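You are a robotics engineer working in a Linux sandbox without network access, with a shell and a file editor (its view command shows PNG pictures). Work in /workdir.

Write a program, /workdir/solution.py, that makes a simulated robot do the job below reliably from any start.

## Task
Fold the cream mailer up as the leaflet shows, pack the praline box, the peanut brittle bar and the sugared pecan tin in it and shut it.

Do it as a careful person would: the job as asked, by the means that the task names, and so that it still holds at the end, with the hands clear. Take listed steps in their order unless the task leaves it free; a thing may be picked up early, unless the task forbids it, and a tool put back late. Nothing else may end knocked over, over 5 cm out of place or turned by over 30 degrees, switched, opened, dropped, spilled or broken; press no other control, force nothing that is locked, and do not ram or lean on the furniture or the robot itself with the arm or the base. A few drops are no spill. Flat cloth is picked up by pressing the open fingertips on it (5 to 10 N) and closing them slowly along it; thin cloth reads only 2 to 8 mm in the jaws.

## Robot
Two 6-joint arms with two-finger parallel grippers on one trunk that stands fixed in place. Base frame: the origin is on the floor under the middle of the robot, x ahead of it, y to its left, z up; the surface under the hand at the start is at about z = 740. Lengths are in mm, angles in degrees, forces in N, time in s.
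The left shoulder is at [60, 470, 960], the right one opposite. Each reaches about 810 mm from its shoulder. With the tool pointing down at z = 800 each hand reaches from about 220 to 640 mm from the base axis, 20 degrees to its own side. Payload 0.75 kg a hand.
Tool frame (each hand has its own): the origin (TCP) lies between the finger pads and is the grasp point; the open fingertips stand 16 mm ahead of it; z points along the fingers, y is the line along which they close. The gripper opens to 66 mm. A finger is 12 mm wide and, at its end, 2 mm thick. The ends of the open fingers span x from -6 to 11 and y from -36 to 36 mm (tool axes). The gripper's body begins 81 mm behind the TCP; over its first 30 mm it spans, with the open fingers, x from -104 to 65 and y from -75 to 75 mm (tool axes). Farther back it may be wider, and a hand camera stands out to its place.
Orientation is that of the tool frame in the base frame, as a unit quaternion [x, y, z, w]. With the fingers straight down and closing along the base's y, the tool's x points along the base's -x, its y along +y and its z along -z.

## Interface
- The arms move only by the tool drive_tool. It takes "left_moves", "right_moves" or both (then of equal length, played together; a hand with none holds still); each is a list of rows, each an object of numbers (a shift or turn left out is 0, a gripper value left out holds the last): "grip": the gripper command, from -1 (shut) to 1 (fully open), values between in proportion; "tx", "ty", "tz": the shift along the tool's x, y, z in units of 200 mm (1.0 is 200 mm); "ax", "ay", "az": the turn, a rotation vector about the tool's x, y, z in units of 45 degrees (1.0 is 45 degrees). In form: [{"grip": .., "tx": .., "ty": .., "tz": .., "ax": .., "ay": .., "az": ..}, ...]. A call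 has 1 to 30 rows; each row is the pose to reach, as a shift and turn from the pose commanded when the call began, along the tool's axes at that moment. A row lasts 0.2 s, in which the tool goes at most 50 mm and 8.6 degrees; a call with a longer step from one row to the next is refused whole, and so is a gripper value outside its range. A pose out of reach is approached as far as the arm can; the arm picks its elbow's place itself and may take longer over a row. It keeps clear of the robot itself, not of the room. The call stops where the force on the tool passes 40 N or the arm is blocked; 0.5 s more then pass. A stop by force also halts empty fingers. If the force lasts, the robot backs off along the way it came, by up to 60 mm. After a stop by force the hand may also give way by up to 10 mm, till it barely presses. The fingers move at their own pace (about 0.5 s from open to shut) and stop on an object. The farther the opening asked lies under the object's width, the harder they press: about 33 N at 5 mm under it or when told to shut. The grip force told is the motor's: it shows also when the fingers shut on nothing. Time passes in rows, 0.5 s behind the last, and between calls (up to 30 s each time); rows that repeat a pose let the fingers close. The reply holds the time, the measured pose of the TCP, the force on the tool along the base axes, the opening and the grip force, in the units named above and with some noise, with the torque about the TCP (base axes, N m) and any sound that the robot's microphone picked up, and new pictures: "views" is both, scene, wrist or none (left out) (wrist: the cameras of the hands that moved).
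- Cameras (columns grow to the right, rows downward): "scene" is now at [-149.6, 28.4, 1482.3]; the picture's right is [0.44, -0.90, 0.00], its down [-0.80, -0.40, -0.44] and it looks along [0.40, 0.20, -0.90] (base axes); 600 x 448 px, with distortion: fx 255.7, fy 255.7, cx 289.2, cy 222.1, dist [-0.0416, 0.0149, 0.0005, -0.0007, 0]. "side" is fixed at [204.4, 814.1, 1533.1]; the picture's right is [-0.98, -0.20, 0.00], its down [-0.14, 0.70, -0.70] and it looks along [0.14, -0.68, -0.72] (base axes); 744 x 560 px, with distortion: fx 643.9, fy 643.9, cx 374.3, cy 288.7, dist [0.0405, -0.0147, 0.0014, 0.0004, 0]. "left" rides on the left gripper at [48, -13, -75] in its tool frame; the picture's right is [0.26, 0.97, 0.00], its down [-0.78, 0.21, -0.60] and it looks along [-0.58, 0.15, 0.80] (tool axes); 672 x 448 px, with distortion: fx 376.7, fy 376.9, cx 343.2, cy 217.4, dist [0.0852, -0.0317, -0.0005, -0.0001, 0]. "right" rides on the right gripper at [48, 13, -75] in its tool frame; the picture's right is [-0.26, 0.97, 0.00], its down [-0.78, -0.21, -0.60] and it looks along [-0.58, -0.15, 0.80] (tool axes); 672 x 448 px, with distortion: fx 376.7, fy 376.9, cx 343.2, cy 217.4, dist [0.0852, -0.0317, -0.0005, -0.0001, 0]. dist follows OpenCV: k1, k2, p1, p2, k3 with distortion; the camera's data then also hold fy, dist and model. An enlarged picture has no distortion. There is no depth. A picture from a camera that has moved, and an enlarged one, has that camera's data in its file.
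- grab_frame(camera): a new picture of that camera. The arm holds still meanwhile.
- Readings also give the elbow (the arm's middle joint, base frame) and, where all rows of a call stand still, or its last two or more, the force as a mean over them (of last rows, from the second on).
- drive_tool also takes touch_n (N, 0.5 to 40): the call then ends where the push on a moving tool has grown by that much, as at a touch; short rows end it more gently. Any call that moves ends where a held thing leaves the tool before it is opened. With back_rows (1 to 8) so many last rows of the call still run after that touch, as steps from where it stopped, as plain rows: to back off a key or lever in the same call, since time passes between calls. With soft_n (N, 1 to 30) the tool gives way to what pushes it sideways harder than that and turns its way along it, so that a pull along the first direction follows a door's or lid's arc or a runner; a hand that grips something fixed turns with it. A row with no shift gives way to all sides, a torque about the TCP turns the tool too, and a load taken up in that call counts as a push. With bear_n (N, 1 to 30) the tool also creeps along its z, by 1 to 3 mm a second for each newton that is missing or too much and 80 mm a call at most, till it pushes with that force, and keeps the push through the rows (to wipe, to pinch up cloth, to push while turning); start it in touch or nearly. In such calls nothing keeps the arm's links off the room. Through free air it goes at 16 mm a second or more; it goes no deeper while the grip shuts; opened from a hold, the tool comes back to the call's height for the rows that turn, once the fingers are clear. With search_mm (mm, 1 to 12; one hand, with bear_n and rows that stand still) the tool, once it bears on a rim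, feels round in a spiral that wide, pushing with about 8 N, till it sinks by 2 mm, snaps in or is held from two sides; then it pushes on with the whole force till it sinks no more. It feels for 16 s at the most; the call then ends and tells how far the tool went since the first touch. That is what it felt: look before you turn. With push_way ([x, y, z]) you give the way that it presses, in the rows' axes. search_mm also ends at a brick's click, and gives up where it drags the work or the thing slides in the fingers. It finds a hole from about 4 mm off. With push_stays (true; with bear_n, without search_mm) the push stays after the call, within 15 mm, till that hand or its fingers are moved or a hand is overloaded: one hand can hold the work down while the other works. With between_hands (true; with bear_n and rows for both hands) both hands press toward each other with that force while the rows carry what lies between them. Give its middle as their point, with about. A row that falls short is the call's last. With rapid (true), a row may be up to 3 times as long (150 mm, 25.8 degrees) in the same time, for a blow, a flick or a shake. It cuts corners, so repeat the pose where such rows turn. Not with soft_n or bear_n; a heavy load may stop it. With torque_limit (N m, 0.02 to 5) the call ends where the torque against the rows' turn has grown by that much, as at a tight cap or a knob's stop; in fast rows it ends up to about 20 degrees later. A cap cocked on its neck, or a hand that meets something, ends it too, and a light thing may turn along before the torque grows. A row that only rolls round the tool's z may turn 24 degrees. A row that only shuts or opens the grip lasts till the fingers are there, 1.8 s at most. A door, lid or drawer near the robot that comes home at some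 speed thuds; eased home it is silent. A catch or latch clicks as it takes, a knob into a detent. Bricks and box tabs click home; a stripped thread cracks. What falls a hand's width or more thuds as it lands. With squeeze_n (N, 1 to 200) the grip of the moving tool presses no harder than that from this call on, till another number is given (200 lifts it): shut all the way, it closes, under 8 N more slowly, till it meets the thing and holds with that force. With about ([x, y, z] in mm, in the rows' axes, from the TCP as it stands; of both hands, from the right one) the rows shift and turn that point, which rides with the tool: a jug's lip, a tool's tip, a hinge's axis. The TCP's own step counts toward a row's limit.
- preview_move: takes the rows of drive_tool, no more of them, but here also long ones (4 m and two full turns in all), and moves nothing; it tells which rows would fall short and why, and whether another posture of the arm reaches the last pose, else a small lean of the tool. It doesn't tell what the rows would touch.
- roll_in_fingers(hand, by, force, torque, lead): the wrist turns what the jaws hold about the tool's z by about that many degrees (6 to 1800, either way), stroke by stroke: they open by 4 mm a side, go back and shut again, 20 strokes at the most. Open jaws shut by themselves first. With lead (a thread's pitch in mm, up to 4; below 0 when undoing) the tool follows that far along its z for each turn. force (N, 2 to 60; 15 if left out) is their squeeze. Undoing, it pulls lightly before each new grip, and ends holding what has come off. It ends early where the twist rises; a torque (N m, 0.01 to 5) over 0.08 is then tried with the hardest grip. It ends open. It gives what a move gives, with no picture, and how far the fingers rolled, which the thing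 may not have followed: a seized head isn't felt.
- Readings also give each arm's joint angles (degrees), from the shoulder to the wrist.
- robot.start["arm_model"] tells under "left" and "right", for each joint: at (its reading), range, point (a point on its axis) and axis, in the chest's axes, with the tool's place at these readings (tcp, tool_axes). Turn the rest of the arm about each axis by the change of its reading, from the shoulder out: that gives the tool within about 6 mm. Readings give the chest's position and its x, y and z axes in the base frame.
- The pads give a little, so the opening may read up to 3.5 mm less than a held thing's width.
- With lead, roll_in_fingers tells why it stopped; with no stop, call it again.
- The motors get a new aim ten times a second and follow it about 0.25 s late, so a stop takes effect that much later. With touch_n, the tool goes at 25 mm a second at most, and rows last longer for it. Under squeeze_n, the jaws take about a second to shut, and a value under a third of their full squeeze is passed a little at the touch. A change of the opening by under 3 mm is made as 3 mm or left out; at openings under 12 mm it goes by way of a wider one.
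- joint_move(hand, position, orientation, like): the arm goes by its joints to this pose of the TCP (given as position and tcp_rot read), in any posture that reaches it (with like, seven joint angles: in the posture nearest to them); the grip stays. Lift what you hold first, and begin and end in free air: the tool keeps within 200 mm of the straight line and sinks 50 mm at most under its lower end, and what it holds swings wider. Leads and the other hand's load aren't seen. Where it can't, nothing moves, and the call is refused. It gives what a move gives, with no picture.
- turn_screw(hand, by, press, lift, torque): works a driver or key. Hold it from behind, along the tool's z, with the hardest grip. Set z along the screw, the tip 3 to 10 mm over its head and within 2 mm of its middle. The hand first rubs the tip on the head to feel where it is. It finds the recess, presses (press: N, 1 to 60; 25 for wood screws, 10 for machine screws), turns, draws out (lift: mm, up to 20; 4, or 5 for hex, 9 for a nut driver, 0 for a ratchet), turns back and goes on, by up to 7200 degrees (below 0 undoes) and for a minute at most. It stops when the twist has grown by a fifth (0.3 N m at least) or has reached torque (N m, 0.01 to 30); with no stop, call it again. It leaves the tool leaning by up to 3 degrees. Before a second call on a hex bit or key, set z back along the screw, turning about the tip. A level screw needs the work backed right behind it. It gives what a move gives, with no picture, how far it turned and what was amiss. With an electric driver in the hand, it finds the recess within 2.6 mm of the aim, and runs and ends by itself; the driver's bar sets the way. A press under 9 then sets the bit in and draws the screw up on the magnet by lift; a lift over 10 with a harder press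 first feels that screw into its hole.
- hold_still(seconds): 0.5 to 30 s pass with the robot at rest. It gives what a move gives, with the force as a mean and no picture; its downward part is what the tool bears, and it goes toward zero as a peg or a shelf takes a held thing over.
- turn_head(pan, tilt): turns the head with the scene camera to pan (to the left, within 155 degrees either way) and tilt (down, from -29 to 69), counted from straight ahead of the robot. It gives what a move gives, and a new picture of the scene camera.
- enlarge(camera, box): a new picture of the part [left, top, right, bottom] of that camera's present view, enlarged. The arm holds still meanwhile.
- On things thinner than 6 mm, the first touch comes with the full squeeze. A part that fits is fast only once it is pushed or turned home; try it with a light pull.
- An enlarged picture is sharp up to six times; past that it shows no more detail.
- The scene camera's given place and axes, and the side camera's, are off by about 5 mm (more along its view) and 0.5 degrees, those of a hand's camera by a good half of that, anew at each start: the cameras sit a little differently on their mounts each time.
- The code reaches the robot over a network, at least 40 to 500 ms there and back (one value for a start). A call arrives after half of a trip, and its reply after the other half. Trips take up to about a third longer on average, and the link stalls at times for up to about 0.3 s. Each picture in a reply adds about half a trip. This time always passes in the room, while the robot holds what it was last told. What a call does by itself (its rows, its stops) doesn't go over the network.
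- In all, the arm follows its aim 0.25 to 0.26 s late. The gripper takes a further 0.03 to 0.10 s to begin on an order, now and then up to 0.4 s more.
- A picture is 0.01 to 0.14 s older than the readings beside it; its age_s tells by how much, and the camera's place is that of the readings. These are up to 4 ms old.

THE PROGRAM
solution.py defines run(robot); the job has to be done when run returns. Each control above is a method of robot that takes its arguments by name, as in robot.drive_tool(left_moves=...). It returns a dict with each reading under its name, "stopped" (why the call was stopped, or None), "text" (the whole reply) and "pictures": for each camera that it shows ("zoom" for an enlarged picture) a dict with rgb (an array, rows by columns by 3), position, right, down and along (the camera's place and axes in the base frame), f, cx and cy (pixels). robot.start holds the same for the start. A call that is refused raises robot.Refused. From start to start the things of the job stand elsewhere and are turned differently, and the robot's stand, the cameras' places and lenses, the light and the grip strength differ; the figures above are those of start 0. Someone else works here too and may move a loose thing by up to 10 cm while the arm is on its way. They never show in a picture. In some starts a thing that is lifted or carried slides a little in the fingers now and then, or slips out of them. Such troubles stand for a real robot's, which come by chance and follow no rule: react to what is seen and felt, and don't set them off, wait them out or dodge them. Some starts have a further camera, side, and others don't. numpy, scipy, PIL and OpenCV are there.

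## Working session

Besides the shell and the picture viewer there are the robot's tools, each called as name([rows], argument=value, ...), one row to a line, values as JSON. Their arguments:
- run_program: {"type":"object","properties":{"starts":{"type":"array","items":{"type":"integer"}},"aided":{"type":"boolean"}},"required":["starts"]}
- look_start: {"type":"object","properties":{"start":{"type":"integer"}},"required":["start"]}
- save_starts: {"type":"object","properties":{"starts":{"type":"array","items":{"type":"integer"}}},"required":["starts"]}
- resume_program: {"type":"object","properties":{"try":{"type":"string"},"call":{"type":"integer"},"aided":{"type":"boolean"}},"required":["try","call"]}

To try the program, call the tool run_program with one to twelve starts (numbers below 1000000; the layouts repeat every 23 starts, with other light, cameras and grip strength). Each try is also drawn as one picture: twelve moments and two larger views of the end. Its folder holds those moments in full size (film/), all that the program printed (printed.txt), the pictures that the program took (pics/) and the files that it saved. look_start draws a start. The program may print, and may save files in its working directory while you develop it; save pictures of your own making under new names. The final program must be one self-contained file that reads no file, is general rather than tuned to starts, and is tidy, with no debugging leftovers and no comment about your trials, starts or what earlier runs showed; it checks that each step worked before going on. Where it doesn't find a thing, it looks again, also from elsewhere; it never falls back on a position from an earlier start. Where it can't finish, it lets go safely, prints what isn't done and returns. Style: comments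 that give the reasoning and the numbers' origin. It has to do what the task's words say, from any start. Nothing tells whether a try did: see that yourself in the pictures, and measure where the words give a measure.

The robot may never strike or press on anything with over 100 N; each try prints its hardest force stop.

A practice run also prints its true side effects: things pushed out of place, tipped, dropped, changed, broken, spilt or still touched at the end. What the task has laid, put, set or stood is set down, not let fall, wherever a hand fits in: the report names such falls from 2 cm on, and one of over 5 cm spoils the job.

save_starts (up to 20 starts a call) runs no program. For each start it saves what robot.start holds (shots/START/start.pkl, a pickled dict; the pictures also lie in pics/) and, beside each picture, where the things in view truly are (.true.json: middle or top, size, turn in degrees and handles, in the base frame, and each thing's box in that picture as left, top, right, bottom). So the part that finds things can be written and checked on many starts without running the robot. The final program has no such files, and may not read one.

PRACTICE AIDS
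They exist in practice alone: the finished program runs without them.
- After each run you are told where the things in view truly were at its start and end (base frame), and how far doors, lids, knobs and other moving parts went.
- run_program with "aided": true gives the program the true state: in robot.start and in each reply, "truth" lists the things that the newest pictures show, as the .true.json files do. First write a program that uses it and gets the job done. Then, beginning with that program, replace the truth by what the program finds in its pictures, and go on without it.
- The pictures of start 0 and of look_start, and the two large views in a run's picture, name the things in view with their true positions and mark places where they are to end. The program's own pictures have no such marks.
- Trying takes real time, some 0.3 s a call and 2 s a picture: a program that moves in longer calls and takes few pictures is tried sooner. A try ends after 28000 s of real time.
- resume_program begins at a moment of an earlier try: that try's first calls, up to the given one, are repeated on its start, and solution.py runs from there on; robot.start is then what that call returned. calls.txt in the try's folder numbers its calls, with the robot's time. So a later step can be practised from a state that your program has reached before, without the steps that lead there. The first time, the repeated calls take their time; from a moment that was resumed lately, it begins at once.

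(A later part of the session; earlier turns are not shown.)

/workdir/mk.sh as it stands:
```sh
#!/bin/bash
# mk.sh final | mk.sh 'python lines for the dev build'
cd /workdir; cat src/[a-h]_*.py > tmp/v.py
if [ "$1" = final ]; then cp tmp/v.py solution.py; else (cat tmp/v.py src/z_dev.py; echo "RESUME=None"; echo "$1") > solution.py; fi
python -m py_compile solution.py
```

```bash
cd /workdir
cat src/d_eyes.py src/e_place.py
```

```text
def leaning(side, out, back):
    """Direction, in the mailer's frame, of fingers whose wrist leans to their own side and toward the lid."""
    return unit([-side * np.tan(np.radians(out)), -np.tan(np.radians(back)), -1])


WORK_YAW = -90      # the mailer is worked with its lid away from the robot
PARKING = np.array([270, 480, 960])     # the left hand's place out of the scene camera's way
# Lean outward, lean back and the hand camera's bearing (0 ahead, 90 inward), like those of the work.
LOOKS = ((5, 0, -90), (0, -15, -45), (10, -20, 0), (25, 5, 0), (25, 0, 90), (50, 10, 80),
         (60, 0, 100), (15, 15, 150), (35, 5, 165))


class Eyes(Rig):
    """Looks at things, and learns where the cameras and the hands truly are."""

    def __init__(self, robot):
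        super().__init__(robot)
        self.scene_error = np.zeros(6)
        self.mount = {}
        self.box = None
        self.broken = set()     # creases that have been bent
        self.locked = {}        # creases that can no longer move, and their angles
        self.items = {}         # place and yaw of the sweets on the table
        self.packed = []
        self.table = self.leaflet = None        # their outlines

    def parked(self, hand):
        return np.linalg.norm(self.arm[hand].aim[0] - PARKING * [1, -SIDE[hand], 1]) < 40

    def park(self, hand):
        if not self.parked(hand):
            self.jump(hand, PARKING * [1, -SIDE[hand], 1], axes(-Z, Y))

    def face_table(self):
        self.scene = View(self.call("turn_head", pan=0, tilt=55)["pictures"]["scene"])

    def enlarged(self, points, margin=0):
        """A new, enlarged scene picture that holds these points."""
        uv = self.scene.pixels(np.array(points, float), nudged(self.scene.camera, self.scene_error))
        box = np.r_[np.maximum(uv.min(0) - margin, 0), np.minimum(uv.max(0) + margin, self.scene.size - 1)]
        picture = self.call("enlarge", camera="scene", box=[int(v) for v in box])["pictures"]["zoom"]
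        return View(picture, nudged(camera_of(picture), self.scene_error))

    def overview(self):
        return self.enlarged([(x, y, TABLE) for x in (190, 850) for y in (-600, 600)])

    def look_flat(self):
        """Finds the flat blank, first roughly on the whole table and then from close."""
        for _ in range(3):
            self.box, seen = find_blank(self.overview())
            if seen > 0.55:
                view = self.enlarged(np.c_[RIM[1], np.zeros(len(RIM[1]))] @ self.box.R.T + self.box.origin, 8)
                self.box, seen = find_blank(view)
            if seen > 0.55:
                return view
            for hand in HANDS:
                self.park(hand)
        raise Trouble("the flat mailer is not to be seen")

    def look(self, expected=None, second=None):
        """Measures the mailer anew. `expected` gives the creases that were worked, and their likely angles."""
        expected = expected or {}
        view = self.enlarged([self.box.at(x, y, z) for x in (-235, 235) for y, z in ((-125, 0), (-125, 60), (260, 0), (130, 215))])
        arms = view.covered(*self.bodies("left"), *self.bodies("right"))
        hidden = cv2.dilate(arms, np.ones((15, 15))) & view.dark
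        for name in self.packed:
            inside = view.covered(block((-80, 80), (-40, 40), (CARD, 55)) @ self.box.R.T + self.box.origin)
            hidden |= inside & cv2.morphologyEx(np.uint8(colour_score(view, *ITEMS[name][2:]) > 0.9), cv2.MORPH_OPEN, np.ones((3, 3)))
        view.ignore(hidden)
        # An unbroken crease stays flat. A broken one moves a little whenever the mailer is handled.
        self.broken |= {name for name, a in self.box.angles.items() if name in expected or abs(a) > 12}
        box = self.box.folded({name: 0 for name in CREASES if name not in self.broken}).folded(self.locked)
        spreads = {name: 0 if name in self.locked else 8 if name in expected else 3 if a else 1.5 for name, a in box.angles.items()}
        can_tip = 10 < expected.get("back", box.angles["back"]) and box.angles["back"] < 60 and not self.locked
        box, seen = track(Judge(view, self.leaflet, second), box, expected, spreads, (False, True) if can_tip else (False,))
        if seen < 0.6:
            raise Trouble("the mailer is not to be made out")
        self.box = box
        return view

    def hand_view(self, hand, picture=None):
        """A new picture of the hand's camera, placed by the true fingertips."""
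        picture = picture or self.call("grab_frame", camera=hand)["pictures"][hand]
        (p, R), mount = self.where(hand), self.mount[hand]
        return View(picture, (R @ mount[0], p + R @ mount[1]))

    def learn_mount(self, hand):
        for _ in range(3):
            picture = self.call("grab_frame", camera=hand)["pictures"][hand]
            (p, R), camera = self.arm[hand].read(self.reading), camera_of(picture)
            self.mount[hand], seen = find_mount(View(picture, (R.T @ camera[0], R.T @ (camera[1] - p))))
            if seen > 0.8:
                return
            # Black fingers show only against something bright.
            self.jump(hand, self.box.origin + [0, -SIDE[hand] * 100, 150], axes(-Z, Y))
        raise Trouble(f"the {hand} camera does not show its fingers")

    def sightings(self, hand):
        """From several postures: the joints as read, and the fingertips' pose as the blank shows it."""
        s, mount, found = SIDE[hand], self.mount[hand], []
        target = np.array([380, 0, TABLE]) + np.clip(self.box.at(0, 45, 0) - [380, 0, TABLE], -60, 60)
        for out, back, turn in LOOKS:
            z, camera = rot_z(WORK_YAW) @ leaning(s, out, back), rot_z(s * turn) @ X
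            R = axes(z, np.cross(z, camera), camera)
            # From 320 mm most of the blank fits the picture.
            p = target - R @ (320 * mount[0][:, 2] + mount[1])
            p[0], p[2] = min(p[0], 480), max(p[2], TABLE + 130)
            if joint_room(self.arm[hand].joints(p, R)) < 3:
                continue
            self.jump(hand, p, R)
            view, (p, R) = self.hand_view(hand), self.where(hand)

            def model(x):
                turned, moved = nudged((R, p), x)
                return self.box, (turned @ mount[0], moved + turned @ mount[1])

            x, spread, seen, sought = align(view, mailer_outline(view, model), [3, 3, 5, 12, 12, 12, 0.5],
                                            (60, 40, 24, 12, 6, 4, 4))
            if seen > max(35, 0.75 * sought):
                found.append((hand, inverse(hand, *self.arm[hand].read(self.reading)), nudged((R, p), x), spread[:6, :6]))
        self.park(hand)
        return found

    def calibrate(self):
        """Finds each joint's zero and the scene camera's error, with the flat blank as the target."""
        for _ in range(3):
            before = self.box
            found = [sighting for hand in HANDS for sighting in self.sightings(hand)]
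            view = self.look_flat()
            moved = np.linalg.norm(self.box.at(0, 200, 0) - before.at(0, 200, 0)) + np.linalg.norm(self.box.origin - before.origin)
            if moved < 4 and all(sum(s[0] == hand for s in found) >= 3 for hand in HANDS):
                break
        else:
            raise Trouble("the hand cameras do not show the blank well enough")

        def misfits(x):
            # The blank's own place is known only as well as the scene camera's.
            turn, out = rot_z(x[14]), [x / ([1, 1, 1, 2, 1.5, 4] * 2 + [8, 8, 1])]
            for hand, q, (seen_R, seen_p), spread in found:
                p, R = forward(hand, q + x[:12].reshape(2, 6)[HANDS.index(hand)])
                seen_R, seen_p = turn @ seen_R, before.origin + [x[12], x[13], 0] + turn @ (seen_p - before.origin)
                misfit = np.r_[rotvec(seen_R.T @ R), seen_R.T @ (p - seen_p)]
                out.append(np.linalg.solve(np.linalg.cholesky(spread + np.diag([0.15] * 3 + [0.5] * 3) ** 2), misfit))
            return np.concatenate(out)

        x = least_squares(misfits, np.zeros(15), loss="soft_l1").x
        for hand, zero in zip(HANDS, x[:12].reshape(2, 6)):
            self.arm[hand].zero = zero
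            self.arm[hand].shift = 1.2 * Z      # touches show the fingertips this much higher
        self.box = Mailer(before.origin + [x[12], x[13], 0], rot_z(x[14]) @ before.R)
        model = lambda x: (self.box, nudged(view.camera, x))
        self.scene_error = align(view, mailer_outline(view, model), [0.5, 0.5, 0.5, 4, 4, 7, 0.3], (40, 24, 12, 6, 4, 4))[0][:6]


STAND_FRONT, STAND_TOP = 180, 833       # the robot's own stand
# Under x = 365 the stand is in the hands' way, and over 395 the lid is out of their reach.
HOME = Mailer([376, 0, TABLE], rot_z(WORK_YAW))
ITEM_RANGE = ((170, -620), (760, 620))  # the part of the table that the hands reach
EASY = np.array([400, 350, TABLE])      # beside the work, in the middle of the left hand's reach
# The way to a grasp, in the tool's axes. From its second point the item shows whole between the fingers.
APPROACH = np.array([(55, 0, -105), (45, 0, -60), (0, 0, -35), (0, 0, 0)])


def level(v):
    return unit(np.asarray(v, float) * [1, 1, 0])


def reaching(along, lean):
    """Fingers that lean back against `along` and close across it; the camera is under them."""
    return axes(sin(lean) * along - cos(lean) * Z, np.cross(Z, along), -along)


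def pressing(hand, p, turn=0, lean=0):
    """Shut fingers that press at p; they lean the more, the farther they have to reach."""
    away = (p - shoulder(hand)) * [1, 1, 0]
    return reaching(unit(away), lean + np.interp(np.linalg.norm(away), (430, 690), (0, 43))) @ rot_z(turn)


# Its foot and a grid on its top, from the fingertips in the tool's axes, and the edges seen on that grid.
Load = namedtuple("Load", "hand name offset grid edges")


def item_gap(name, centre, yaw, points):
    return -depth_in(centre[:2] + item_outline(name, yaw), points).max()


class Hands(Eyes):
    """Basic moves. Points and axes given to way() are in the mailer's frame."""

    def way(self, p, R=None, width=None, push=(0, 0, 0), step=24):
        M = self.box.R
        return Way(self.box.at(*p), None if R is None else M @ R, width, M @ np.array(push, float), step)

    def finger_way(self, p, R, width, other, **more):
        """The same for one finger's tip; the second finger lies toward `other` from it."""
        return self.way(p + R[:, 1] * np.sign(R[:, 1] @ other) * width / 2, R, width, **more)

    def stand_gap(self, p, R):
        """The room between a hand and the robot's stand, with the arms' bases (210 mm square) on it."""
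        x, y, z = (HAND_BODY @ R.T + p).T
        return min(np.maximum(x - STAND_FRONT, z - STAND_TOP).min(), np.maximum(x - 165, abs(abs(y) - 470) - 105).min())

    def fits(self, hand, p, R, room=3):
        """Whether the arm reaches this pose, clear of its stand, the table and the leaflet."""
        body = HAND_BODY @ R.T + p
        return (joint_room(self.arm[hand].joints(p, R, loose=True)) > room and abs(inverse(hand, p, R)[5]) < 162
                and self.stand_gap(p, R) > 18 and body[:, 2].min() > TABLE + 18 and self.leaflet_gap(body) > 8)

    def leaflet_gap(self, points):
        """The leaflet leans back by some 25 degrees, so there is more room higher up."""
        if np.shape(points)[-1] == 3:
            points = points - 0.3 * (points[..., 2:] - TABLE) * X
        return 999 if self.leaflet is None else -depth_in(self.leaflet, points).max()

    def mailer_gap(self, p, R):
        """The room between a hand at this pose and the mailer's edges."""
        edges = placed(self.box, RIM[0], np.c_[RIM[1], np.zeros(len(RIM[1]))])
        return np.linalg.norm((np.vstack([HAND_BODY, FINGERS]) @ R.T + p)[:, None] - edges[::2], axis=2).min()

    def near(self, goal, slack):
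        off = (*(self.box.origin - goal.origin)[:2], wrap(self.box.yaw - goal.yaw))
        return (np.abs(off) < slack * np.array([3.5, 10, 2.5])).all()

    def pause(self, seconds):
        self.call("hold_still", seconds=seconds)

    def feel_down(self, *hands, depths=(11, 4, 4, 4)):
        """Sinks till the fingers rest on something, which shows in their falling behind the aim."""
        for depth in depths:
            self.move_both({hand: [Way(self.arm[hand].aim[0] - depth * Z, step=3)] for hand in hands})
            hands = [hand for hand in hands if self.where(hand)[0][2] - self.arm[hand].aim[0][2] < 2]
            if not hands:
                return
        raise Trouble(f"the {hands[0]} hand feels nothing under it")

    def press(self, hand, force):
        self.feel_down(hand)
        self.move(hand, Way(self.where(hand)[0], push=-force * Z))

    def lift_off(self, height, *hands):
        """The push ends first, or the fingers would drag what they pressed."""
        places = {hand: self.where(hand)[0] for hand in hands}
        self.move_both({hand: [Way(p + 2 * Z), Way(p + height * Z)] for hand, p in places.items()})


class Carrier(Hands):
    """Finds the sweets, picks them up and sets them down."""

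    def find_items(self, view):
        found = {name: find_item(view, name, *ITEM_RANGE) for name in ITEMS if name not in self.packed}
        self.items = {name: (centre, yaw) for name, (centre, yaw, seen) in found.items() if seen}

    def locate(self, name):
        """An item's place and yaw, from the scene camera or else from a hand's camera."""
        for hand in HANDS:
            self.park(hand)
        self.find_items(self.overview())
        for x, y in ((330, 330), (480, 250), (330, -330), (480, -250), (330, 60)):
            if name in self.items:
                break
            hand = "left" if y > 0 else "right"
            self.jump(hand, [x, y, TABLE + 280], reaching(level([x, y, 0] - shoulder(hand)), 0))
            centre, yaw, seen = find_item(self.hand_view(hand), name, *ITEM_RANGE)
            if seen:
                self.items[name] = (centre, yaw)
            self.park(hand)
        if name not in self.items:
            raise Trouble(f"the {name} is not to be seen")
        return self.items[name]

    def others_gap(self, name, points):
        return min([999] + [item_gap(other, *pose, points) for other, pose in self.items.items() if other != name])

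    def grasp(self, hand, name, centre, yaw):
        """A pose that takes the item across its width, steep enough to go into the mailer; or None."""
        away = level(centre - shoulder(hand))
        turns = range(-140, 141, 20) if ITEMS[name][0] == ITEMS[name][1] else wrap(yaw - bearing(away) + np.array([0, 180]))
        for lean in (12, 2):
            for turn in sorted(turns, key=abs):
                R = reaching(rot_z(turn) @ away, lean)
                p = centre + (3 + 5 * sin(lean)) * Z
                path = p + np.linspace(APPROACH[:-1], APPROACH[1:], 4).reshape(-1, 3) @ R.T
                if (self.others_gap(name, p + np.outer((-38, 38), R[:, 1])) > 10 and all(self.fits(hand, q, R) for q in path)
                        and not (self.locked and min(self.mailer_gap(q, R) for q in path[::2]) < 15)):
                    return p, R
        return None

    def pull(self, hand, name, centre, yaw):
        """Slides an item that cannot be gripped where it lies by 80 mm, with a fingertip on it."""
        rim = placed(self.box, RIM[0], np.c_[RIM[1], np.zeros(len(RIM[1]))])
        rim, easy = rim[rim[:, 2] < TABLE + 20], EASY * [1, -SIDE[hand], 1]

        def merit(way):
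            """A way is of use if the item can then be gripped, or has at least come nearer."""
            path = [centre + distance * way for distance in (30, 55, 80)]
            room = min(min(self.others_gap(name, spot[:2] + item_outline(name, yaw)), item_gap(name, spot, yaw, rim)) for spot in path)
            on_table = depth_in(self.table, path[-1]) > 40 and self.leaflet_gap(path[-1]) > 50
            gripped, gain = bool(self.grasp(hand, name, path[-1], yaw)), np.linalg.norm(centre - easy) - np.linalg.norm(path[-1] - easy)
            return on_table and (gripped or gain > 20), room > 5, gripped, gain

        def free(path, R):
            return all(self.fits(hand, p, R, 1) and not (self.locked and self.mailer_gap(p, R) < 10) for p in path)

        # Far out, only the item's near end may be within reach. Pressed 12 mm inside its edge it does not tip.
        top = centre + ITEM_HEIGHT * Z
        end = min((top + [x, y, 0] for x, y in item_outline(name, yaw, 12)), key=lambda p: np.linalg.norm(p - shoulder(hand)))
        ways = sorted(((merit(way), way) for way in (rot_z(a) @ X for a in range(0, 360, 15))), key=lambda pair: pair[0], reverse=True)
        choices = ((start, way, pressing(hand, start, turn, lean)) for (useful, *_), way in ways if useful for start in (top, end)
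                   for lean in (0, 8, -12, -25) for turn in (0, 45, -45, 90, -90))
        for start, way, R in choices:
            if free((start, start + 70 * Z, start + 80 * way), R):
                break
        else:
            raise Trouble(f"the {name} lies out of reach")
        self.jump(hand, start + 70 * Z, R)
        self.move(hand, Way(start + 10 * Z, width=0), Way())
        self.press(hand, 4)
        self.move(hand, Way(self.where(hand)[0] + 80 * way, push=2 * way - 4 * Z, step=8))
        self.lift_off(60, hand)

    def take(self, name):
        """Picks the item up by 30 mm."""
        for _ in range(7):
            centre, yaw = self.locate(name)
            hand = "left" if centre[1] > 0 else "right"
            pose = self.grasp(hand, name, centre, yaw)
            if not pose:
                self.pull(hand, name, centre, yaw)
            elif self.pick(hand, name, centre, yaw, *pose):
                return
        raise Trouble(f"the {name} does not come to lie where it can be taken")

    def pick(self, hand, name, centre, yaw, p, R):
        """Gives whether the item was still there."""
        above, near = p + APPROACH[:2] @ R.T
        self.jump(hand, above, R)
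        self.move(hand, Way(near, width=66), squeeze_n=200)
        # The hand's camera is the more exact, and a second look shows whether someone is moving the item.
        first, (now, turned, seen) = (find_item(self.hand_view(hand), name, centre - 120, centre + 120) for _ in range(2))
        turn = wrap(turned - yaw, 180) * (ITEMS[name][0] > ITEMS[name][1])
        if seen and np.linalg.norm(now - centre) < 15 and np.linalg.norm(now - first[0]) < 2.5 and abs(turn) < 10:
            p, R = p + now - centre, rot_z(turn) @ R
            self.move(hand, Way(p + R @ APPROACH[2], R), Way(p, step=10))
            if self.where(hand)[0][2] < p[2] + 5 and self.grip(hand, name, now):
                return True
            self.move(hand, Way(self.where(hand)[0], width=66), Way(), Way(), Way(p + R @ APPROACH[2]), squeeze_n=200)
        self.move(hand, Way(above))
        return False

    def grip(self, hand, name, centre):
        """Closes on the item, notes how it sits in the fingers and lifts it. Sweets dent from 7 N on."""
        self.move(hand, Way(width=0), Way(), Way(), squeeze_n=5)
        (p, R), (length, width), view = self.where(hand), ITEMS[name][:2], self.hand_view(hand)
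        along, below = level(-R[:, 0]), (TABLE - p[2]) * Z
        now, _, seen = find_item(view, name, centre - 60, centre + 60, least=0.9)
        ahead = ((now if seen else centre) - p) @ along
        if not self.holds(hand, name) or abs(ahead) > 14:
            return False
        u, v = np.meshgrid(np.arange(-20, length / 2 + 3, 0.7), np.arange(5 - width / 2, width / 2 - 5, 0.7))
        grid = (u[..., None] * along + v[..., None] * R[:, 1] + below + ITEM_HEIGHT * Z) @ R
        self.carried = Load(hand, name, (ahead * along + below) @ R, grid, wrapper_edges(view, p + grid @ R.T))
        self.move(hand, Way(p + 30 * Z, step=12))
        self.check_load()
        return True

    def holds(self, hand, name):
        return abs(self.reading[hand + "_width"] - ITEMS[name][1] + 1) <= 5

    def check_load(self):
        if not self.holds(*self.carried[:2]):
            raise Trouble(f"the {self.carried.name} has slipped out of the {self.carried.hand} hand")

    def load_slid(self):
        """Whether the load's lettering no longer shows where it did, or shows as if 2 mm or more lower."""
        hand, _, _, grid, before = self.carried
        (p, R), view = self.where(hand), self.hand_view(hand)
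        fields = [wrapper_edges(view, p + grid @ R.T - drop * Z) for drop in (0, *range(2, 9))]
        alike = [(before * field).sum() / np.linalg.norm(before) / np.linalg.norm(field) for field in fields]
        return alike[0] < max(0.25, *alike[1:])

    def set_down(self, p):
        """Lowers the load till it stands (the fingers then at p) and opens just clear of it."""
        hand, name = self.carried[:2]
        self.move(hand, Way(p + 8 * Z, step=12), Way(p - 1.5 * Z, step=3), Way())
        self.carried = None
        self.move(hand, Way(self.where(hand)[0], width=ITEMS[name][1] + 5), Way(), Way(), squeeze_n=200)

    def set_on_table(self):
        """Gives the place of its foot."""
        hand, _, offset = self.carried[:3]
        p, R = self.arm[hand].aim
        p = np.r_[p[:2], TABLE - (R @ offset)[2]]
        self.set_down(p)
        self.move(hand, Way(p, step=3))
        return p + R @ offset

    def put_down(self):
        """Gives up carrying: the load, if it is still there, is set on the table beside the mailer."""
        hand, name, offset = self.carried[:3]
        if self.holds(hand, name):
            p, R = self.where(hand)
            x, y, _ = self.box.local(p + R @ offset)
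            if abs(x) < 170 and abs(y) < 80 and self.locked:
                self.move(hand, *[Way(self.box.at(x, y, 84) - R @ offset) for x in (x, SIDE[hand] * 210)])
            self.set_on_table()
        self.carried = None

    def stow(self, keep_clear):
        """Sets the load down on free table beside the work, turned so that it is easy to take again."""
        hand, name, offset = self.carried[:3]
        (p, R), easy = self.arm[hand].aim, EASY * [1, -SIDE[hand], 1]
        spots = sorted((easy + [x, y, 0] for x in range(-140, 201, 20) for y in range(-260, 261, 20)),
                       key=lambda spot: np.linalg.norm(spot - easy))
        # Roomy places first: beside the table's edge, the leaflet, the other sweets and the blank's way.
        for edge, leaflet, others, blank in ((70, 130, 80, 55), (55, 80, 66, 45)):
            for spot in spots:
                if (depth_in(self.table, spot) < edge or self.leaflet_gap(spot) < leaflet or self.others_gap(name, spot) < others
                        or np.linalg.norm(keep_clear - spot[:2], axis=1).min() < blank + 20):
                    continue
                for turn in (0, 20, -20, 40, -40, 60, -60, 80, -80):
                    facing = rot_z(bearing(spot - shoulder(hand)) - bearing(p - shoulder(hand)) + turn) @ R
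                    end, yaw = spot - facing @ offset, bearing(facing[:, 1]) + 90
                    way = [Way(end + 30 * Z, facing), Way(end), Way(end - 100 * facing[:, 2])]
                    if (item_gap(name, spot, yaw, keep_clear) > blank and self.fits(hand, end, facing)
                            and self.grasp(hand, name, spot, yaw) and self.arm[hand].reaches(*way)):
                        self.move(hand, way[0])
                        self.set_down(end)
                        self.move(hand, way[2])
                        return
        raise Trouble(f"there is no free place for the {name}")


class Placer(Carrier):
    """Moves the flat blank to where both hands can work it, and the sweets out of its way."""

    goal = None

    def survey(self):
        view = self.overview()
        self.table, self.leaflet = find_table(view, self.box)
        if self.table is None:
            raise Trouble("the table is not to be seen")
        self.find_items(view)

    def clear(self, boxes):
        """Moves an item that lies within a finger's room (40 mm) of the blank at these poses, if any does."""
        keep_clear = np.vstack([box.origin[:2] + RIM[1][::2] @ box.R[:2, :2].T for box in boxes])
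        for name, (centre, yaw) in self.items.items():
            if item_gap(name, centre, yaw, keep_clear) < 40:
                self.take(name)
                self.stow(keep_clear)
                return True
        return False

    def work_place(self):
        """As near HOME as the leaflet allows."""
        edge = np.argmax(depth_in(self.table, np.c_[np.arange(400), np.zeros(400)]) > 0)
        # A finger must not meet the table's edge just outside the blank's.
        wanted = HOME.origin[0] if edge < 254 else edge + 98
        best = (-np.inf,)
        for y in (0, -10, 10, -20, 20):
            for x in np.arange(wanted, 320, -1):
                box = Mailer([x, y, TABLE], HOME.R)
                if self.leaflet_gap(np.vstack(blank_shape(box))) > 5:
                    best = max(best, (min(x, 370) - abs(y) / 9, box), key=lambda choice: choice[0])
                    break
        if len(best) == 1:
            raise Trouble("the leaflet leaves no room for the blank")
        return best[1]

    def route(self, goal):
        """Poses from here to the goal. The blank turns about its middle and keeps off the leaflet."""
        middle, turn = np.array([0, 45, 0]), wrap(goal.yaw - self.box.yaw)
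        start, shift = self.box.at(*middle), goal.at(*middle) - self.box.at(*middle)
        count = int(max(abs(turn) / 3, np.linalg.norm(shift) / 8)) + 1
        boxes = [self.box]
        for u in np.arange(1, count + 1) / count:
            R = rot_z(self.box.yaw + u * turn)
            box = Mailer(start + u * shift - R @ middle, R)
            box.origin[0] -= max(5 - self.leaflet_gap(np.vstack(blank_shape(box))), 0)
            boxes.append(box)
        return boxes

    def drag(self, route):
        """Slides the blank along as much of the route as both hands, pressed on it, can follow.

        One hand cannot turn it: the table's friction acts out at the panels' corners.
        """
        spots = [(s * x, y, CARD) for s in (-1, 1) for x, y in ((65, 0), (125, 0), (190, 0), (65, 75), (60, 150), (65, -75), (30, 220))]

        def poses(hand, spot):
            for box in route:
                p = box.at(*spot)
                R = pressing(hand, p)
                # To press and pull, the hand is told to go some 10 mm farther, and the robot checks that pose against its stand.
                if (not self.fits(hand, p, R) or self.stand_gap(p - [8, 0, 10], R) < 16
                        or depth_in(self.table, p) < 15 or -SIDE[hand] * p[1] < -190):
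                    return
                yield p, R

        left, right = ([list(poses(hand, spot)) for spot in spots] for hand in HANDS)
        best = (1.0,)
        for a in left:
            for b in right:
                apart = [p[1] - q[1] > 80 and np.linalg.norm(p - q) > 150 for (p, _), (q, _) in zip(a, b)]
                count = (apart + [False]).index(False)
                if count and count - abs(np.linalg.norm(a[0][0] - b[0][0]) - 250) / 1000 > best[0]:
                    best = (count - abs(np.linalg.norm(a[0][0] - b[0][0]) - 250) / 1000, a[:count], b[:count])
        if len(best) == 1:
            raise Trouble("the hands find no place to press the blank")
        paths = dict(zip(HANDS, best[1:]))
        for hand, path in paths.items():
            self.jump(hand, path[0][0] + 90 * Z, path[0][1])
        self.move_both({hand: [Way(path[0][0] + 10 * Z, width=0)] for hand, path in paths.items()})
        self.feel_down(*HANDS)
        ways = {}
        for hand, path in paths.items():
            off = self.where(hand)[0] - path[0][0]
            places = np.array([p + off for p, _ in path])
            # Card slides on the table at half the force that presses it.
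            pulls = [3.5 * step / max(np.linalg.norm(step), 3) - 7 * Z for step in np.diff(places, axis=0)]
            ways[hand] = [Way(places[0], push=-7 * Z)] + [Way(p, R, push=pull) for p, (_, R), pull in zip(places[1:], path[1:], pulls)]
        self.move_both(ways)
        self.move_both({hand: [Way(2 * way[-1].p - self.where(hand)[0], push=way[-1].push, step=3)] for hand, way in ways.items()})
        self.lift_off(90, *HANDS)

    def place(self):
        for _ in range(14):
            for hand in HANDS:
                self.park(hand)
            self.look_flat()
            self.survey()
            goal = self.work_place()
            route = self.route(goal)
            if self.clear(route):
                continue
            if self.near(goal, 1):
                self.goal = goal
                return
            self.drag(route)
        raise Trouble("the blank does not get to its place")
```

```bash
cd /workdir && sed -n 1,150p src/c_vision.py; sed -n 385,500p src/c_vision.py
```

```text
# ------------------------------------------------------------------ pictures

TABLE = 740.0


class View:
    """A picture with its camera; `camera` (axes, place) replaces the one that was read."""

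    def __init__(self, picture, camera=None):
        self.rgb = cv2.GaussianBlur(picture["rgb"].astype(np.float32), (0, 0), 0.8)
        self.size = np.array(self.rgb.shape[1::-1])
        self.f = np.array([picture["f"], picture.get("fy", picture["f"])])
        self.centre = np.array([picture["cx"], picture["cy"]]) - 0.5     # pixel centres at whole numbers
        self.dist = np.array(picture.get("dist", np.zeros(5)), float)
        self.camera = camera or camera_of(picture)
        red, green, blue = cv2.split(self.rgb)
        # Card is the brightest thing in view, and wood differs from it most in blue.
        self.light = (green + 2 * blue) / 3
        self.light /= max(np.percentile(self.light, 99), 120)
        # Shaded card differs from wood in redness only. One unit is a clear edge in either.
        self.tones = np.dstack([np.log(self.light + 0.1) / 0.15, (red - green) / (red + green + 20) / 0.05])
        # The robot is dark and has no colour.
        dark = (red - blue < 0.3 * red + 3) & (abs(red - green) < 0.12 * red + 4) & (self.light < 0.4) | (red + green < 70)
        self.dark = cv2.morphologyEx(dark.astype(np.uint8), cv2.MORPH_OPEN, np.ones((4, 4)))
        self.ignore(self.dark)

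    def ignore(self, mask):
        self.clear = np.float32(cv2.erode(1 - mask, np.ones((7, 7)), borderValue=0))

    def covered(self, *bodies):
        """The mask of convex bodies, each given by points."""
        mask = np.zeros_like(self.dark)
        for points in bodies:
            cv2.fillConvexPoly(mask, cv2.convexHull(np.int32(self.pixels(points))), 1)
        return mask

    def pixels(self, P, camera=None):
        R, origin = camera or self.camera
        c = (P - origin) @ R
        depth = np.maximum(c[..., 2], 1)
        x, y = np.clip(c[..., 0] / depth, -1.6, 1.6), np.clip(c[..., 1] / depth, -1.6, 1.6)
        k1, k2, p1, p2, _ = self.dist
        r = x * x + y * y
        k = 1 + r * (k1 + k2 * np.minimum(r, 1.5))
        return np.stack([x * k + 2 * p1 * x * y + p2 * (r + 2 * x * x),
                         y * k + 2 * p2 * x * y + p1 * (r + 2 * y * y)], -1) * self.f + self.centre

    def sample(self, image, uv):
        uv = uv.astype(np.float32)
        return cv2.remap(np.asarray(image, np.float32), uv[..., 0], uv[..., 1], cv2.INTER_LINEAR)


def camera_of(picture):
    R = np.c_[picture["right"], picture["down"], picture["along"]]
    return Rotation.from_matrix(R).as_matrix(), np.array(picture["position"], float)


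def nudged(camera, x):
    """The camera after a turn x[:3] and a shift x[3:6] in its own axes."""
    return camera[0] @ rot(x[:3]), camera[1] + camera[0] @ x[3:6]


def edge_field(image):
    """Edges as vectors of twice their angle, so that their sign does not count; a step of 1 gives length 0.5."""
    across, down = (np.atleast_3d(cv2.Sobel(image, -1, *order)) / 4 for order in ((1, 0), (0, 1)))
    field = np.dstack([(across ** 2 - down ** 2).sum(2), 2 * (across * down).sum(2)])
    return field / (np.linalg.norm(field, axis=2, keepdims=True) + 1)


class Plan:
    """A grid of square cells on a level plane; rows run along the base's x, columns along its y."""

    def __init__(self, low, high, cell, z=TABLE):
        self.low, self.cell = np.array(low[:2], float), cell
        x, y = np.meshgrid(np.arange(low[0], high[0], cell), np.arange(low[1], high[1], cell), indexing="ij")
        self.points = np.stack([x, y, np.full_like(x, z)], -1).astype(float)

    def seen(self, view, image):
        return view.sample(image, view.pixels(self.points))

    def filled(self, *polygons):
        mask = np.zeros(self.points.shape[:2], np.uint8)
        for polygon in polygons:
            cv2.fillPoly(mask, [np.int32(16 * (polygon[:, 1::-1] - self.low[::-1]) / self.cell)], 1, shift=4)
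        return mask

    def match(self, score, shape, yaws, band):
        """Best place and yaw for shape(yaw): score high within it and low in a band round it.

        Where the score has an edge field behind it, the edges along the shape's outline count too.
        """
        half = int(max(abs(np.vstack(shape(yaw))[:, :2]).max() for yaw in yaws) / self.cell + band / self.cell) + 1
        stamp = Plan(-half * self.cell * np.ones(2), (half + 0.5) * self.cell * np.ones(2), self.cell)
        score = cv2.copyMakeBorder(score, *[half] * 4, cv2.BORDER_CONSTANT)
        best = (-np.inf,)
        for yaw in yaws:
            inner = stamp.filled(*shape(yaw))
            outer = cv2.distanceTransform(1 - inner, cv2.DIST_L2, 3) * self.cell < band
            ring = outer - inner.astype(np.float32)
            weights = (inner / inner.sum() - ring / ring.sum()) / 2
            if score.ndim > 2:
                outline = edge_field(cv2.GaussianBlur(np.float32(3 * inner), (0, 0), 0.6))
                weights = np.dstack([weights, outline / np.linalg.norm(outline, axis=2).sum()])
            fit = cv2.matchTemplate(score, np.float32(weights), cv2.TM_CCORR)
            if fit.max() > best[0]:
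                best = (fit.max(), self.points.reshape(-1, 3)[fit.argmax()], yaw)
        return best


def align(view, outline, spread, reaches, x=None):
    """Fits parameters, known to `spread`, so that a model's edges fall on the picture's.

    outline(x) gives the edges that show at x: a function from parameters to their pixels, their
    outward normals and the sign of their step in brightness (0 if unknown). Each edge point is
    drawn to the steps within `reach` pixels along its normal, the nearer the stronger.
    Gives the parameters, their covariance and the number of edge points found and sought.
    """
    spread = np.array(spread, float)
    x = np.zeros(len(spread)) if x is None else np.array(x, float)
    for reach in reaches:
        pixels, normals, signs = outline(x)
        uv = pixels(x)
        if len(uv) < 4:
            return x, np.diag(spread ** 2), 0, 0
        J = np.stack([((pixels(x + d / 100) - uv) * normals).sum(1) * 100 for d in np.diag(spread)], 1)
        t = np.arange(-reach, reach + 0.1, 0.5)
        steps, clear = edge_steps(view, uv, normals, signs, t)
        change = np.zeros(len(x))
        for width in reach * np.array([0.5, 0.4, 0.3, 0.25, 0.25, 0.25]):
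            pull = steps * np.exp(-0.5 * ((t - (J @ change)[:, None]) / width) ** 2)
            total = pull.sum(1) + 1e-9
            found = total / (total + 0.5)
            # Neighbouring points err alike, so each counts as if good to a few pixels only.
            weight = found / width ** 2
            knowledge = J.T @ (J * weight[:, None]) + np.eye(len(x))
            change = np.linalg.solve(knowledge, J.T @ (weight * (pull @ t) / total) - x / spread)
        x = x + change * spread
    return x, np.linalg.inv(knowledge) * np.outer(spread, spread), found.sum(), clear[:, len(t) // 2].sum()


def edge_steps(view, uv, normals, signs, t):
    """How sharp a step there is at the offsets t from each point, and where the view is clear."""
    line = uv[:, None] + normals[:, None] * t[:, None]
    inner, outer = line - normals[:, None], line + normals[:, None]
    # A bright card's edge falls by over 0.1 in two pixels, wood grain and creases by under 0.04.
    signed = ((view.sample(view.light, inner) - view.sample(view.light, outer)) * signs[:, None] - 0.03) / 0.1
    either = np.linalg.norm(view.sample(view.tones, inner) - view.sample(view.tones, outer), axis=2) - 0.4
    clear = view.sample(view.clear, line) > 0.9


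def item_outline(name, yaw=0, inset=0):
    length, width = np.array(ITEMS[name][:2]) - 2 * inset
    if length == width:
        a = np.arange(0, 360, 15)
        return np.c_[cos(a), sin(a)] * width / 2
    return np.array([[1, 1], [-1, 1], [-1, -1], [1, -1]]) * [length / 2, width / 2] @ rot_z(yaw)[:2, :2].T


def colour_score(view, hues, saturation):
    hue, strength, _ = cv2.split(cv2.cvtColor(view.rgb / 255, cv2.COLOR_RGB2HSV))
    within = np.ptp(hues) / 2 - abs(wrap(hue - np.mean(hues)))
    return np.clip(np.minimum(within / 3, (strength - saturation) / 0.05), -1, 1) * (1 - view.dark)


def wrapper_edges(view, points):
    """The edge field on a grid of points. Unlike a wrapper's colour, its edges outlast the glare on it."""
    green, blue = view.rgb[..., 1], view.rgb[..., 2]
    tones = np.dstack([view.tones, (green - blue) / (green + blue + 20) / 0.07])
    return edge_field(2 * view.sample(tones, view.pixels(points)))


def find_item(view, name, low, high, z=TABLE, least=0.7):
    """Middle of the item's foot, its yaw, and whether it is truly seen there; it stands at height z."""
    colour, middle = colour_score(view, *ITEMS[name][2:]), z + ITEM_HEIGHT / 2
    round_one = ITEMS[name][0] == ITEMS[name][1]
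    plan = Plan(low, high, 3, middle)
    _, centre, yaw = plan.match(plan.seen(view, colour), lambda yaw: [item_outline(name, yaw)],
                                [0] if round_one else range(0, 180, 10), 10)
    eye = view.camera[1]

    def shape(yaw):
        """The outlines of top and foot, as the camera sees them on the plane through the middle."""
        rays = item_outline(name, yaw) + centre[:2] - eye[:2]
        both = np.vstack([rays * (eye[2] - middle) / (eye[2] - height) for height in (z, z + ITEM_HEIGHT)])
        return [cv2.convexHull(np.float32(both + eye[:2] - centre[:2]))[:, 0]]

    for cell, reach, step in ((2, 90, 5), (1, 6, 1)):
        plan = Plan(centre - 100, centre + 100, cell, middle)
        score = np.dstack([plan.seen(view, colour), wrapper_edges(view, plan.points)])
        fit, centre, yaw = plan.match(score, shape, [0] if round_one else yaw + np.arange(-reach, reach, step), 6)
    top = plan.seen(view, colour)[plan.filled(centre[:2] + item_outline(name, yaw)) > 0]
    # Colour and edges add up to 1 each. Other things' edges reach 0.7, but lack the colour.
    return np.r_[centre[:2], z], yaw, fit > least and (top > 0).mean() > 0.15


def hull_of(plan, mask, share):
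    """The convex outline of the mask's patches that have at least this share of the biggest one's size."""
    count, labels, stats, _ = cv2.connectedComponentsWithStats(mask)
    if count < 2:
        return None
    sizes = np.r_[0, stats[1:, cv2.CC_STAT_AREA]]
    cells = np.argwhere(sizes[labels] >= share * sizes.max())
    return cv2.convexHull(np.float32(cells * plan.cell + plan.low))[:, 0].astype(float)


def depth_in(polygon, points):
    """How far inside a convex polygon each point lies; below 0 outside."""
    sides = np.roll(polygon, -1, 0) - polygon
    inward = sides[:, ::-1] * [-1, 1] / np.linalg.norm(sides, axis=1)[:, None]
    inward *= np.sign(cv2.contourArea(np.float32(polygon), True))
    return (np.asarray(points)[..., :2] @ inward.T - (polygon * inward).sum(1)).min(-1)


def blank_shape(box):
    return [box.origin[:2] + panel[3] @ box.R[:2, :2].T for panel in PANELS.values()]


def find_table(view, blank):
    """Outlines of the table top, as far as it is seen, and of the part that the leaflet hides."""
    plan = Plan((150, -700), (900, 700), 2)
    opened = lambda mask, size: cv2.morphologyEx(np.uint8(mask), cv2.MORPH_OPEN, np.ones((size, size)))
    on_blank = cv2.dilate(plan.filled(*blank_shape(blank)), np.ones((5, 5)))
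    wood, red = plan.seen(view, colour_score(view, (8, 42), 0.15)) > 0, plan.seen(view, view.rgb[..., 0])
    wood &= (red > 0.55 * np.median(red[wood])) & (on_blank == 0)       # the table's front face is darker
    white = plan.seen(view, np.minimum(view.light - 0.6, -colour_score(view, (0, 360), 0.33))) > 0
    leaflet = cv2.morphologyEx(np.uint8(white & (on_blank == 0) & (plan.points[..., 0] > 500)), cv2.MORPH_CLOSE, np.ones((5, 5)))
    wood = opened(cv2.morphologyEx(np.uint8(wood), cv2.MORPH_CLOSE, np.ones((5, 5))), 9)
    # Blank and leaflet together may cut the wood in two.
    return hull_of(plan, wood, 0.1), hull_of(plan, opened(leaflet, 4), 1)


# ------------------------------------------------------------------ where the hands truly are

def finger_edges():
    """Points on the open fingers' outline as a hand camera sees it, and their ways (tool axes).

    The lines are fitted to the hand cameras' pictures; d is the distance behind the tip.
    """
    points, ways = [], []
    for s in (-1, 1):
        for d in range(2, 34, 2):
            points += [(-4.9 - 0.34 * d, s * (33 + 0.09 * d), -d), (5.1 + 0.21 * d, s * (33.6 + 0.43 * d), -d)]
            ways += [(0.34 * s, -0.09, s), (0.21 * s, 0.43, -s)]
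        points += [(x, s * 33, 0) for x in np.linspace(-3.5, 3.5, 8)]
        ways += [(s, 0, 0)] * 8
    return np.array(points), np.array(ways)


def find_mount(view):
    """The hand camera's axes and place from the fingertips; view.camera holds their first guess."""
    points, ways = finger_edges()
    view.light = np.minimum(view.rgb[..., 0] / 180, 0.6)       # wood and card count alike here
    view.ignore(0 * view.dark)

    def outline(x):
        camera = nudged(view.camera, x)
        way = view.pixels(points + ways, camera) - view.pixels(points, camera)
        normals = way[:, ::-1] * [1, -1] / np.linalg.norm(way, axis=1)[:, None]
        return lambda x: view.pixels(points, nudged(view.camera, x)), normals, -np.ones(len(points))

    x, _, found, _ = align(view, outline, [0.2, 0.2, 0.2, 2.5, 2.5, 4], (40, 24, 12, 6, 4))
    return nudged(view.camera, x), found / len(points)
```

```bash
cd /workdir && ./mk.sh 'Dev.TRIES=4' && tail -n 3 solution.py
```

```text
        log(f"END t{g.reading['t']:.0f} real {time.time()-t0:.0f}")
RESUME=None
Dev.TRIES=4
```

run_program(starts=[124,125,126,127,128,129,130,131,132,133,134,135], aided=true)

```text
start 124: the program ran to its end; ended at 1151 s after 737 calls; force stops 0; side effects: none; picture: runs/078_start124/film.png
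truly, at the start (base frame, mm): cream mailer middle [379.0, -192.0, 741.0], turned -64.0 degrees; praline box middle [528.0, 174.0, 748.0], turned -74.0 degrees; cream mailer inside top [383.0, -190.0, 743.0], turned -64.0 degrees; peanut brittle bar middle [637.0, -479.0, 748.0], turned 50.0 degrees; sugared pecan tin middle [351.0, -407.0, 748.0], turned 122.0 degrees; cream mailer left inner wall middle [293.0, -18.0, 741.0], turned to -0.0 degrees (shut 90.0, open 0.0); cream mailer left wall top middle [308.0, -48.0, 741.0], turned to -0.0 degrees (shut 90.0, open 0.0); cream mailer left outer wall middle [324.0, -80.0, 741.0], turned to -0.0 degrees (shut 90.0, open 0.0); cream mailer left front ear middle [265.0, -127.0, 741.0], turned to -0.0 degrees (shut 90.0, open 0.0); cream mailer left back ear middle [397.0, -61.0, 741.0], turned to 0.0 degrees (shut 90.0, open 0.0); cream mailer right inner wall middle [465.0, -366.0, 741.0], turned to -0.0 degrees (shut 90.0, open 0.0); cream mailer right front ear middle [361.0, -322.0, 741.0], turned to -0.0 degrees (shut 90.0, open 0.0); cream mailer right wall top middle [450.0, -335.0, 741.0], turned to -0.0 degrees (shut 90.0, open 0.0); cream mailer right outer wall middle [434.0, -304.0, 741.0], turned to -0.0 degrees (shut 90.0, open 0.0); cream mailer left lid wing middle [466.0, -32.0, 741.0], turned to 0.0 degrees (shut 90.0, open 0.0); cream mailer front wall middle [311.0, -225.0, 741.0], turned to 0.0 degrees (shut 90.0, open 0.0)
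truly, at the end (base frame, mm): cream mailer middle [372.0, 2.0, 741.0], turned -89.0 degrees; praline box middle [382.0, 1.0, 751.0], turned -89.0 degrees; cream mailer inside top [376.0, 2.0, 743.0], turned -89.0 degrees; peanut brittle bar middle [376.0, 11.0, 767.0], turned 91.0 degrees; sugared pecan tin middle [379.0, 6.0, 783.0], turned -118.0 degrees; cream mailer left wall top middle [372.0, 92.0, 805.0], turned to 88.4 degrees (shut 90.0, open 0.0); cream mailer right wall top middle [373.0, -88.0, 805.0], turned to 89.3 degrees (shut 90.0, open 0.0); cream mailer left front ear middle [346.0, 92.0, 772.0], turned to 89.3 degrees (shut 90.0, open 0.0); cream mailer right front ear middle [348.0, -88.0, 772.0], turned to 89.3 degrees (shut 90.0, open 0.0); cream mailer left outer wall middle [372.0, 96.0, 773.0], turned to 89.6 degrees (shut 90.0, open 0.0); cream mailer right outer wall middle [373.0, -91.0, 773.0], turned to 89.6 degrees (shut 90.0, open 0.0)
truly, parts that move: cream mailer left inner wall turns from 90 (shut) to 0 (open) degrees: -0 at the start, -0 to 105.1 on the way, 91 at the end; cream mailer left wall top turns from 90 (shut) to 0 (open) degrees: -0 at the start, -0.1 to 92.9 on the way, 88.4 at the end; cream mailer left outer wall turns from 90 (shut) to 0 (open) degrees: -0 at the start, -0 to 90.4 on the way, 89.6 at the end; cream mailer left front ear turns from 90 (shut) to 0 (open) degrees: -0 at the start, -7.6 to 140.4 on the way, 89.3 at the end; cream mailer left back ear turns from 90 (shut) to 0 (open) degrees: 0 at the start, -11 to 135.7 on the way, 89.3 at the end; cream mailer right inner wall turns from 90 (shut) to 0 (open) degrees: -0 at the start, -0 to 110.8 on the way, 90 at the end; cream mailer right front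 ear turns from 90 (shut) to 0 (open) degrees: -0 at the start, -7.6 to 143 on the way, 89.3 at the end; cream mailer right wall top turns from 90 (shut) to 0 (open) degrees: -0 at the start, -0 to 93 on the way, 89.3 at the end
The mailer is folded, packed and shut.

start 125: the program ran to its end; ended at 1012 s after 708 calls; force stops 0; side effects: none; picture: runs/078_start125/film.png
truly, at the start (base frame, mm): cream mailer middle [348.0, 99.0, 741.0], turned -91.0 degrees; praline box middle [539.0, 322.0, 748.0], turned 32.0 degrees; cream mailer inside top [352.0, 99.0, 743.0], turned -91.0 degrees; peanut brittle bar middle [482.0, -112.0, 748.0], turned -41.0 degrees; sugared pecan tin middle [449.0, -289.0, 748.0], turned -160.0 degrees; cream mailer right inner wall middle [345.0, -95.0, 741.0], turned to -0.0 degrees (shut 90.0, open 0.0); cream mailer right wall top middle [345.0, -61.0, 741.0], turned to -0.0 degrees (shut 90.0, open 0.0); cream mailer right outer wall middle [346.0, -26.0, 741.0], turned to -0.0 degrees (shut 90.0, open 0.0); cream mailer right front ear middle [273.0, -9.0, 741.0], turned to -0.0 degrees (shut 90.0, open 0.0); cream mailer right back ear middle [420.0, -12.0, 741.0], turned to 0.0 degrees (shut 90.0, open 0.0); cream mailer right lid wing middle [495.0, -9.0, 741.0], turned to 0.0 degrees (shut 90.0, open 0.0); cream mailer front wall middle [273.0, 100.0, 741.0], turned to 0.0 degrees (shut 90.0, open 0.0); cream mailer left front ear middle [277.0, 209.0, 741.0], turned to -0.0 degrees (shut 90.0, open 0.0); cream mailer left outer wall middle [351.0, 224.0, 741.0], turned to -0.0 degrees (shut 90.0, open 0.0); cream mailer back wall middle [424.0, 97.0, 741.0], turned to -0.0 degrees (shut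 90.0, open 0.0); cream mailer left wall top middle [351.0, 258.0, 741.0], turned to -0.0 degrees (shut 90.0, open 0.0)
truly, at the end (base frame, mm): cream mailer middle [376.0, 6.0, 741.0], turned -88.0 degrees; praline box middle [387.0, 4.0, 751.0], turned -88.0 degrees; cream mailer inside top [380.0, 6.0, 743.0], turned -88.0 degrees; peanut brittle bar middle [381.0, 9.0, 767.0], turned 92.0 degrees; cream mailer left wall top middle [373.0, 96.0, 805.0], turned to 88.4 degrees (shut 90.0, open 0.0); cream mailer left front ear middle [348.0, 95.0, 772.0], turned to 89.3 degrees (shut 90.0, open 0.0); cream mailer left outer wall middle [373.0, 100.0, 773.0], turned to 89.6 degrees (shut 90.0, open 0.0); cream mailer right wall top middle [379.0, -84.0, 805.0], turned to 89.3 degrees (shut 90.0, open 0.0); cream mailer left inner wall middle [373.0, 92.0, 774.0], turned to 91.0 degrees (shut 90.0, open 0.0)
truly, parts that move: cream mailer right inner wall turns from 90 (shut) to 0 (open) degrees: -0 at the start, -0 to 110.2 on the way, 90.1 at the end; cream mailer right wall top turns from 90 (shut) to 0 (open) degrees: -0 at the start, -0 to 90.9 on the way, 89.3 at the end; cream mailer right outer wall turns from 90 (shut) to 0 (open) degrees: -0 at the start, -0 to 90.4 on the way, 89.6 at the end; cream mailer right front ear turns from 90 (shut) to 0 (open) degrees: -0 at the start, -7.3 to 146.1 on the way, 89.3 at the end; cream mailer right back ear turns from 90 (shut) to 0 (open) degrees: 0 at the start, -1.2 to 135.2 on the way, 89.3 at the end; cream mailer right lid wing turns from 90 (shut) to 0 (open) degrees: 0 at the start, 0 to 160.4 on the way, 94.5 at the end; cream mailer front wall turns from 90 (shut) to 0 (open) degrees: 0 at the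 start, 0 to 138.4 on the way, 89.3 at the end; cream mailer left front ear turns from 90 (shut) to 0 (open) degrees: -0 at the start, -7.3 to 140.5 on the way, 89.3 at the end
The mailer is folded, packed and shut.

start 126: the program ran to its end; ended at 1129 s after 662 calls; force stops 0; side effects: none; picture: runs/078_start126/film.png
truly, at the start (base frame, mm): cream mailer middle [367.0, -64.0, 741.0], turned -98.0 degrees; praline box middle [527.0, 266.0, 748.0], turned -148.0 degrees; cream mailer inside top [371.0, -64.0, 743.0], turned -98.0 degrees; peanut brittle bar middle [430.0, -359.0, 748.0], turned 113.0 degrees; sugared pecan tin middle [616.0, -286.0, 748.0], turned -58.0 degrees; cream mailer left outer wall middle [383.0, 60.0, 741.0], turned to -0.0 degrees (shut 90.0, open 0.0); cream mailer left front ear middle [308.0, 54.0, 741.0], turned to -0.0 degrees (shut 90.0, open 0.0); cream mailer left wall top middle [388.0, 95.0, 741.0], turned to -0.0 degrees (shut 90.0, open 0.0); cream mailer left inner wall middle [392.0, 128.0, 741.0], turned to -0.0 degrees (shut 90.0, open 0.0); cream mailer left back ear middle [454.0, 35.0, 741.0], turned to 0.0 degrees (shut 90.0, open 0.0); cream mailer front wall middle [292.0, -54.0, 741.0], turned to -0.0 degrees (shut 90.0, open 0.0); cream mailer back wall middle [442.0, -74.0, 741.0], turned to -0.0 degrees (shut 90.0, open 0.0); cream mailer left lid wing middle [528.0, 20.0, 741.0], turned to 0.0 degrees (shut 90.0, open 0.0); cream mailer lid middle [515.0, -83.0, 741.0], turned to -0.0 degrees (shut 90.0, open 0.0); cream mailer right inner wall middle [341.0, -256.0, 741.0], turned to -0.0 degrees (shut 90.0, open 0.0); cream mailer right wall top middle [346.0, -222.0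, 741.0], turned to -0.0 degrees (shut 90.0, open 0.0)
truly, at the end (base frame, mm): cream mailer middle [376.0, -9.0, 741.0], turned -90.0 degrees; praline box middle [386.0, -8.0, 751.0], turned 90.0 degrees; cream mailer inside top [380.0, -9.0, 743.0], turned -90.0 degrees; sugared pecan tin middle [385.0, -10.0, 783.0], turned 13.0 degrees; cream mailer right wall top middle [376.0, -100.0, 805.0], turned to 89.4 degrees (shut 90.0, open 0.0); cream mailer left wall top middle [376.0, 81.0, 805.0], turned to 88.5 degrees (shut 90.0, open 0.0); cream mailer right front ear middle [350.0, -100.0, 772.0], turned to 89.3 degrees (shut 90.0, open 0.0); cream mailer right outer wall middle [376.0, -103.0, 773.0], turned to 89.6 degrees (shut 90.0, open 0.0); cream mailer left front ear middle [351.0, 81.0, 772.0], turned to 89.3 degrees (shut 90.0, open 0.0); cream mailer left outer wall middle [376.0, 84.0, 773.0], turned to 89.6 degrees (shut 90.0, open 0.0)
truly, parts that move: cream mailer left outer wall turns from 90 (shut) to 0 (open) degrees: -0 at the start, -0 to 90.4 on the way, 89.6 at the end; cream mailer left front ear turns from 90 (shut) to 0 (open) degrees: -0 at the start, -14.4 to 139.6 on the way, 89.3 at the end; cream mailer left wall top turns from 90 (shut) to 0 (open) degrees: -0 at the start, -0 to 92.7 on the way, 88.5 at the end; cream mailer left inner wall turns from 90 (shut) to 0 (open) degrees: -0 at the start, -0 to 110.5 on the way, 90.8 at the end; cream mailer left back ear turns from 90 (shut) to 0 (open) degrees: 0 at the start, -8.9 to 137 on the way, 89.3 at the end; cream mailer front wall turns from 90 (shut) to 0 (open) degrees: -0 at the start, -0 to 141.8 on the way, 89.3 at the end; cream mailer back wall turns from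 90 (shut) to 0 (open) degrees: -0 at the start, -0 to 140.6 on the way, 91 at the end; cream mailer left lid wing turns from 90 (shut) to 0 (open) degrees: 0 at the start, 0 to 162.4 on the way, 93.1 at the end
The mailer is folded, packed and shut.

start 127: the program ran to its end; ended at 1063 s after 674 calls; force stops 0; side effects: none; picture: runs/078_start127/film.png
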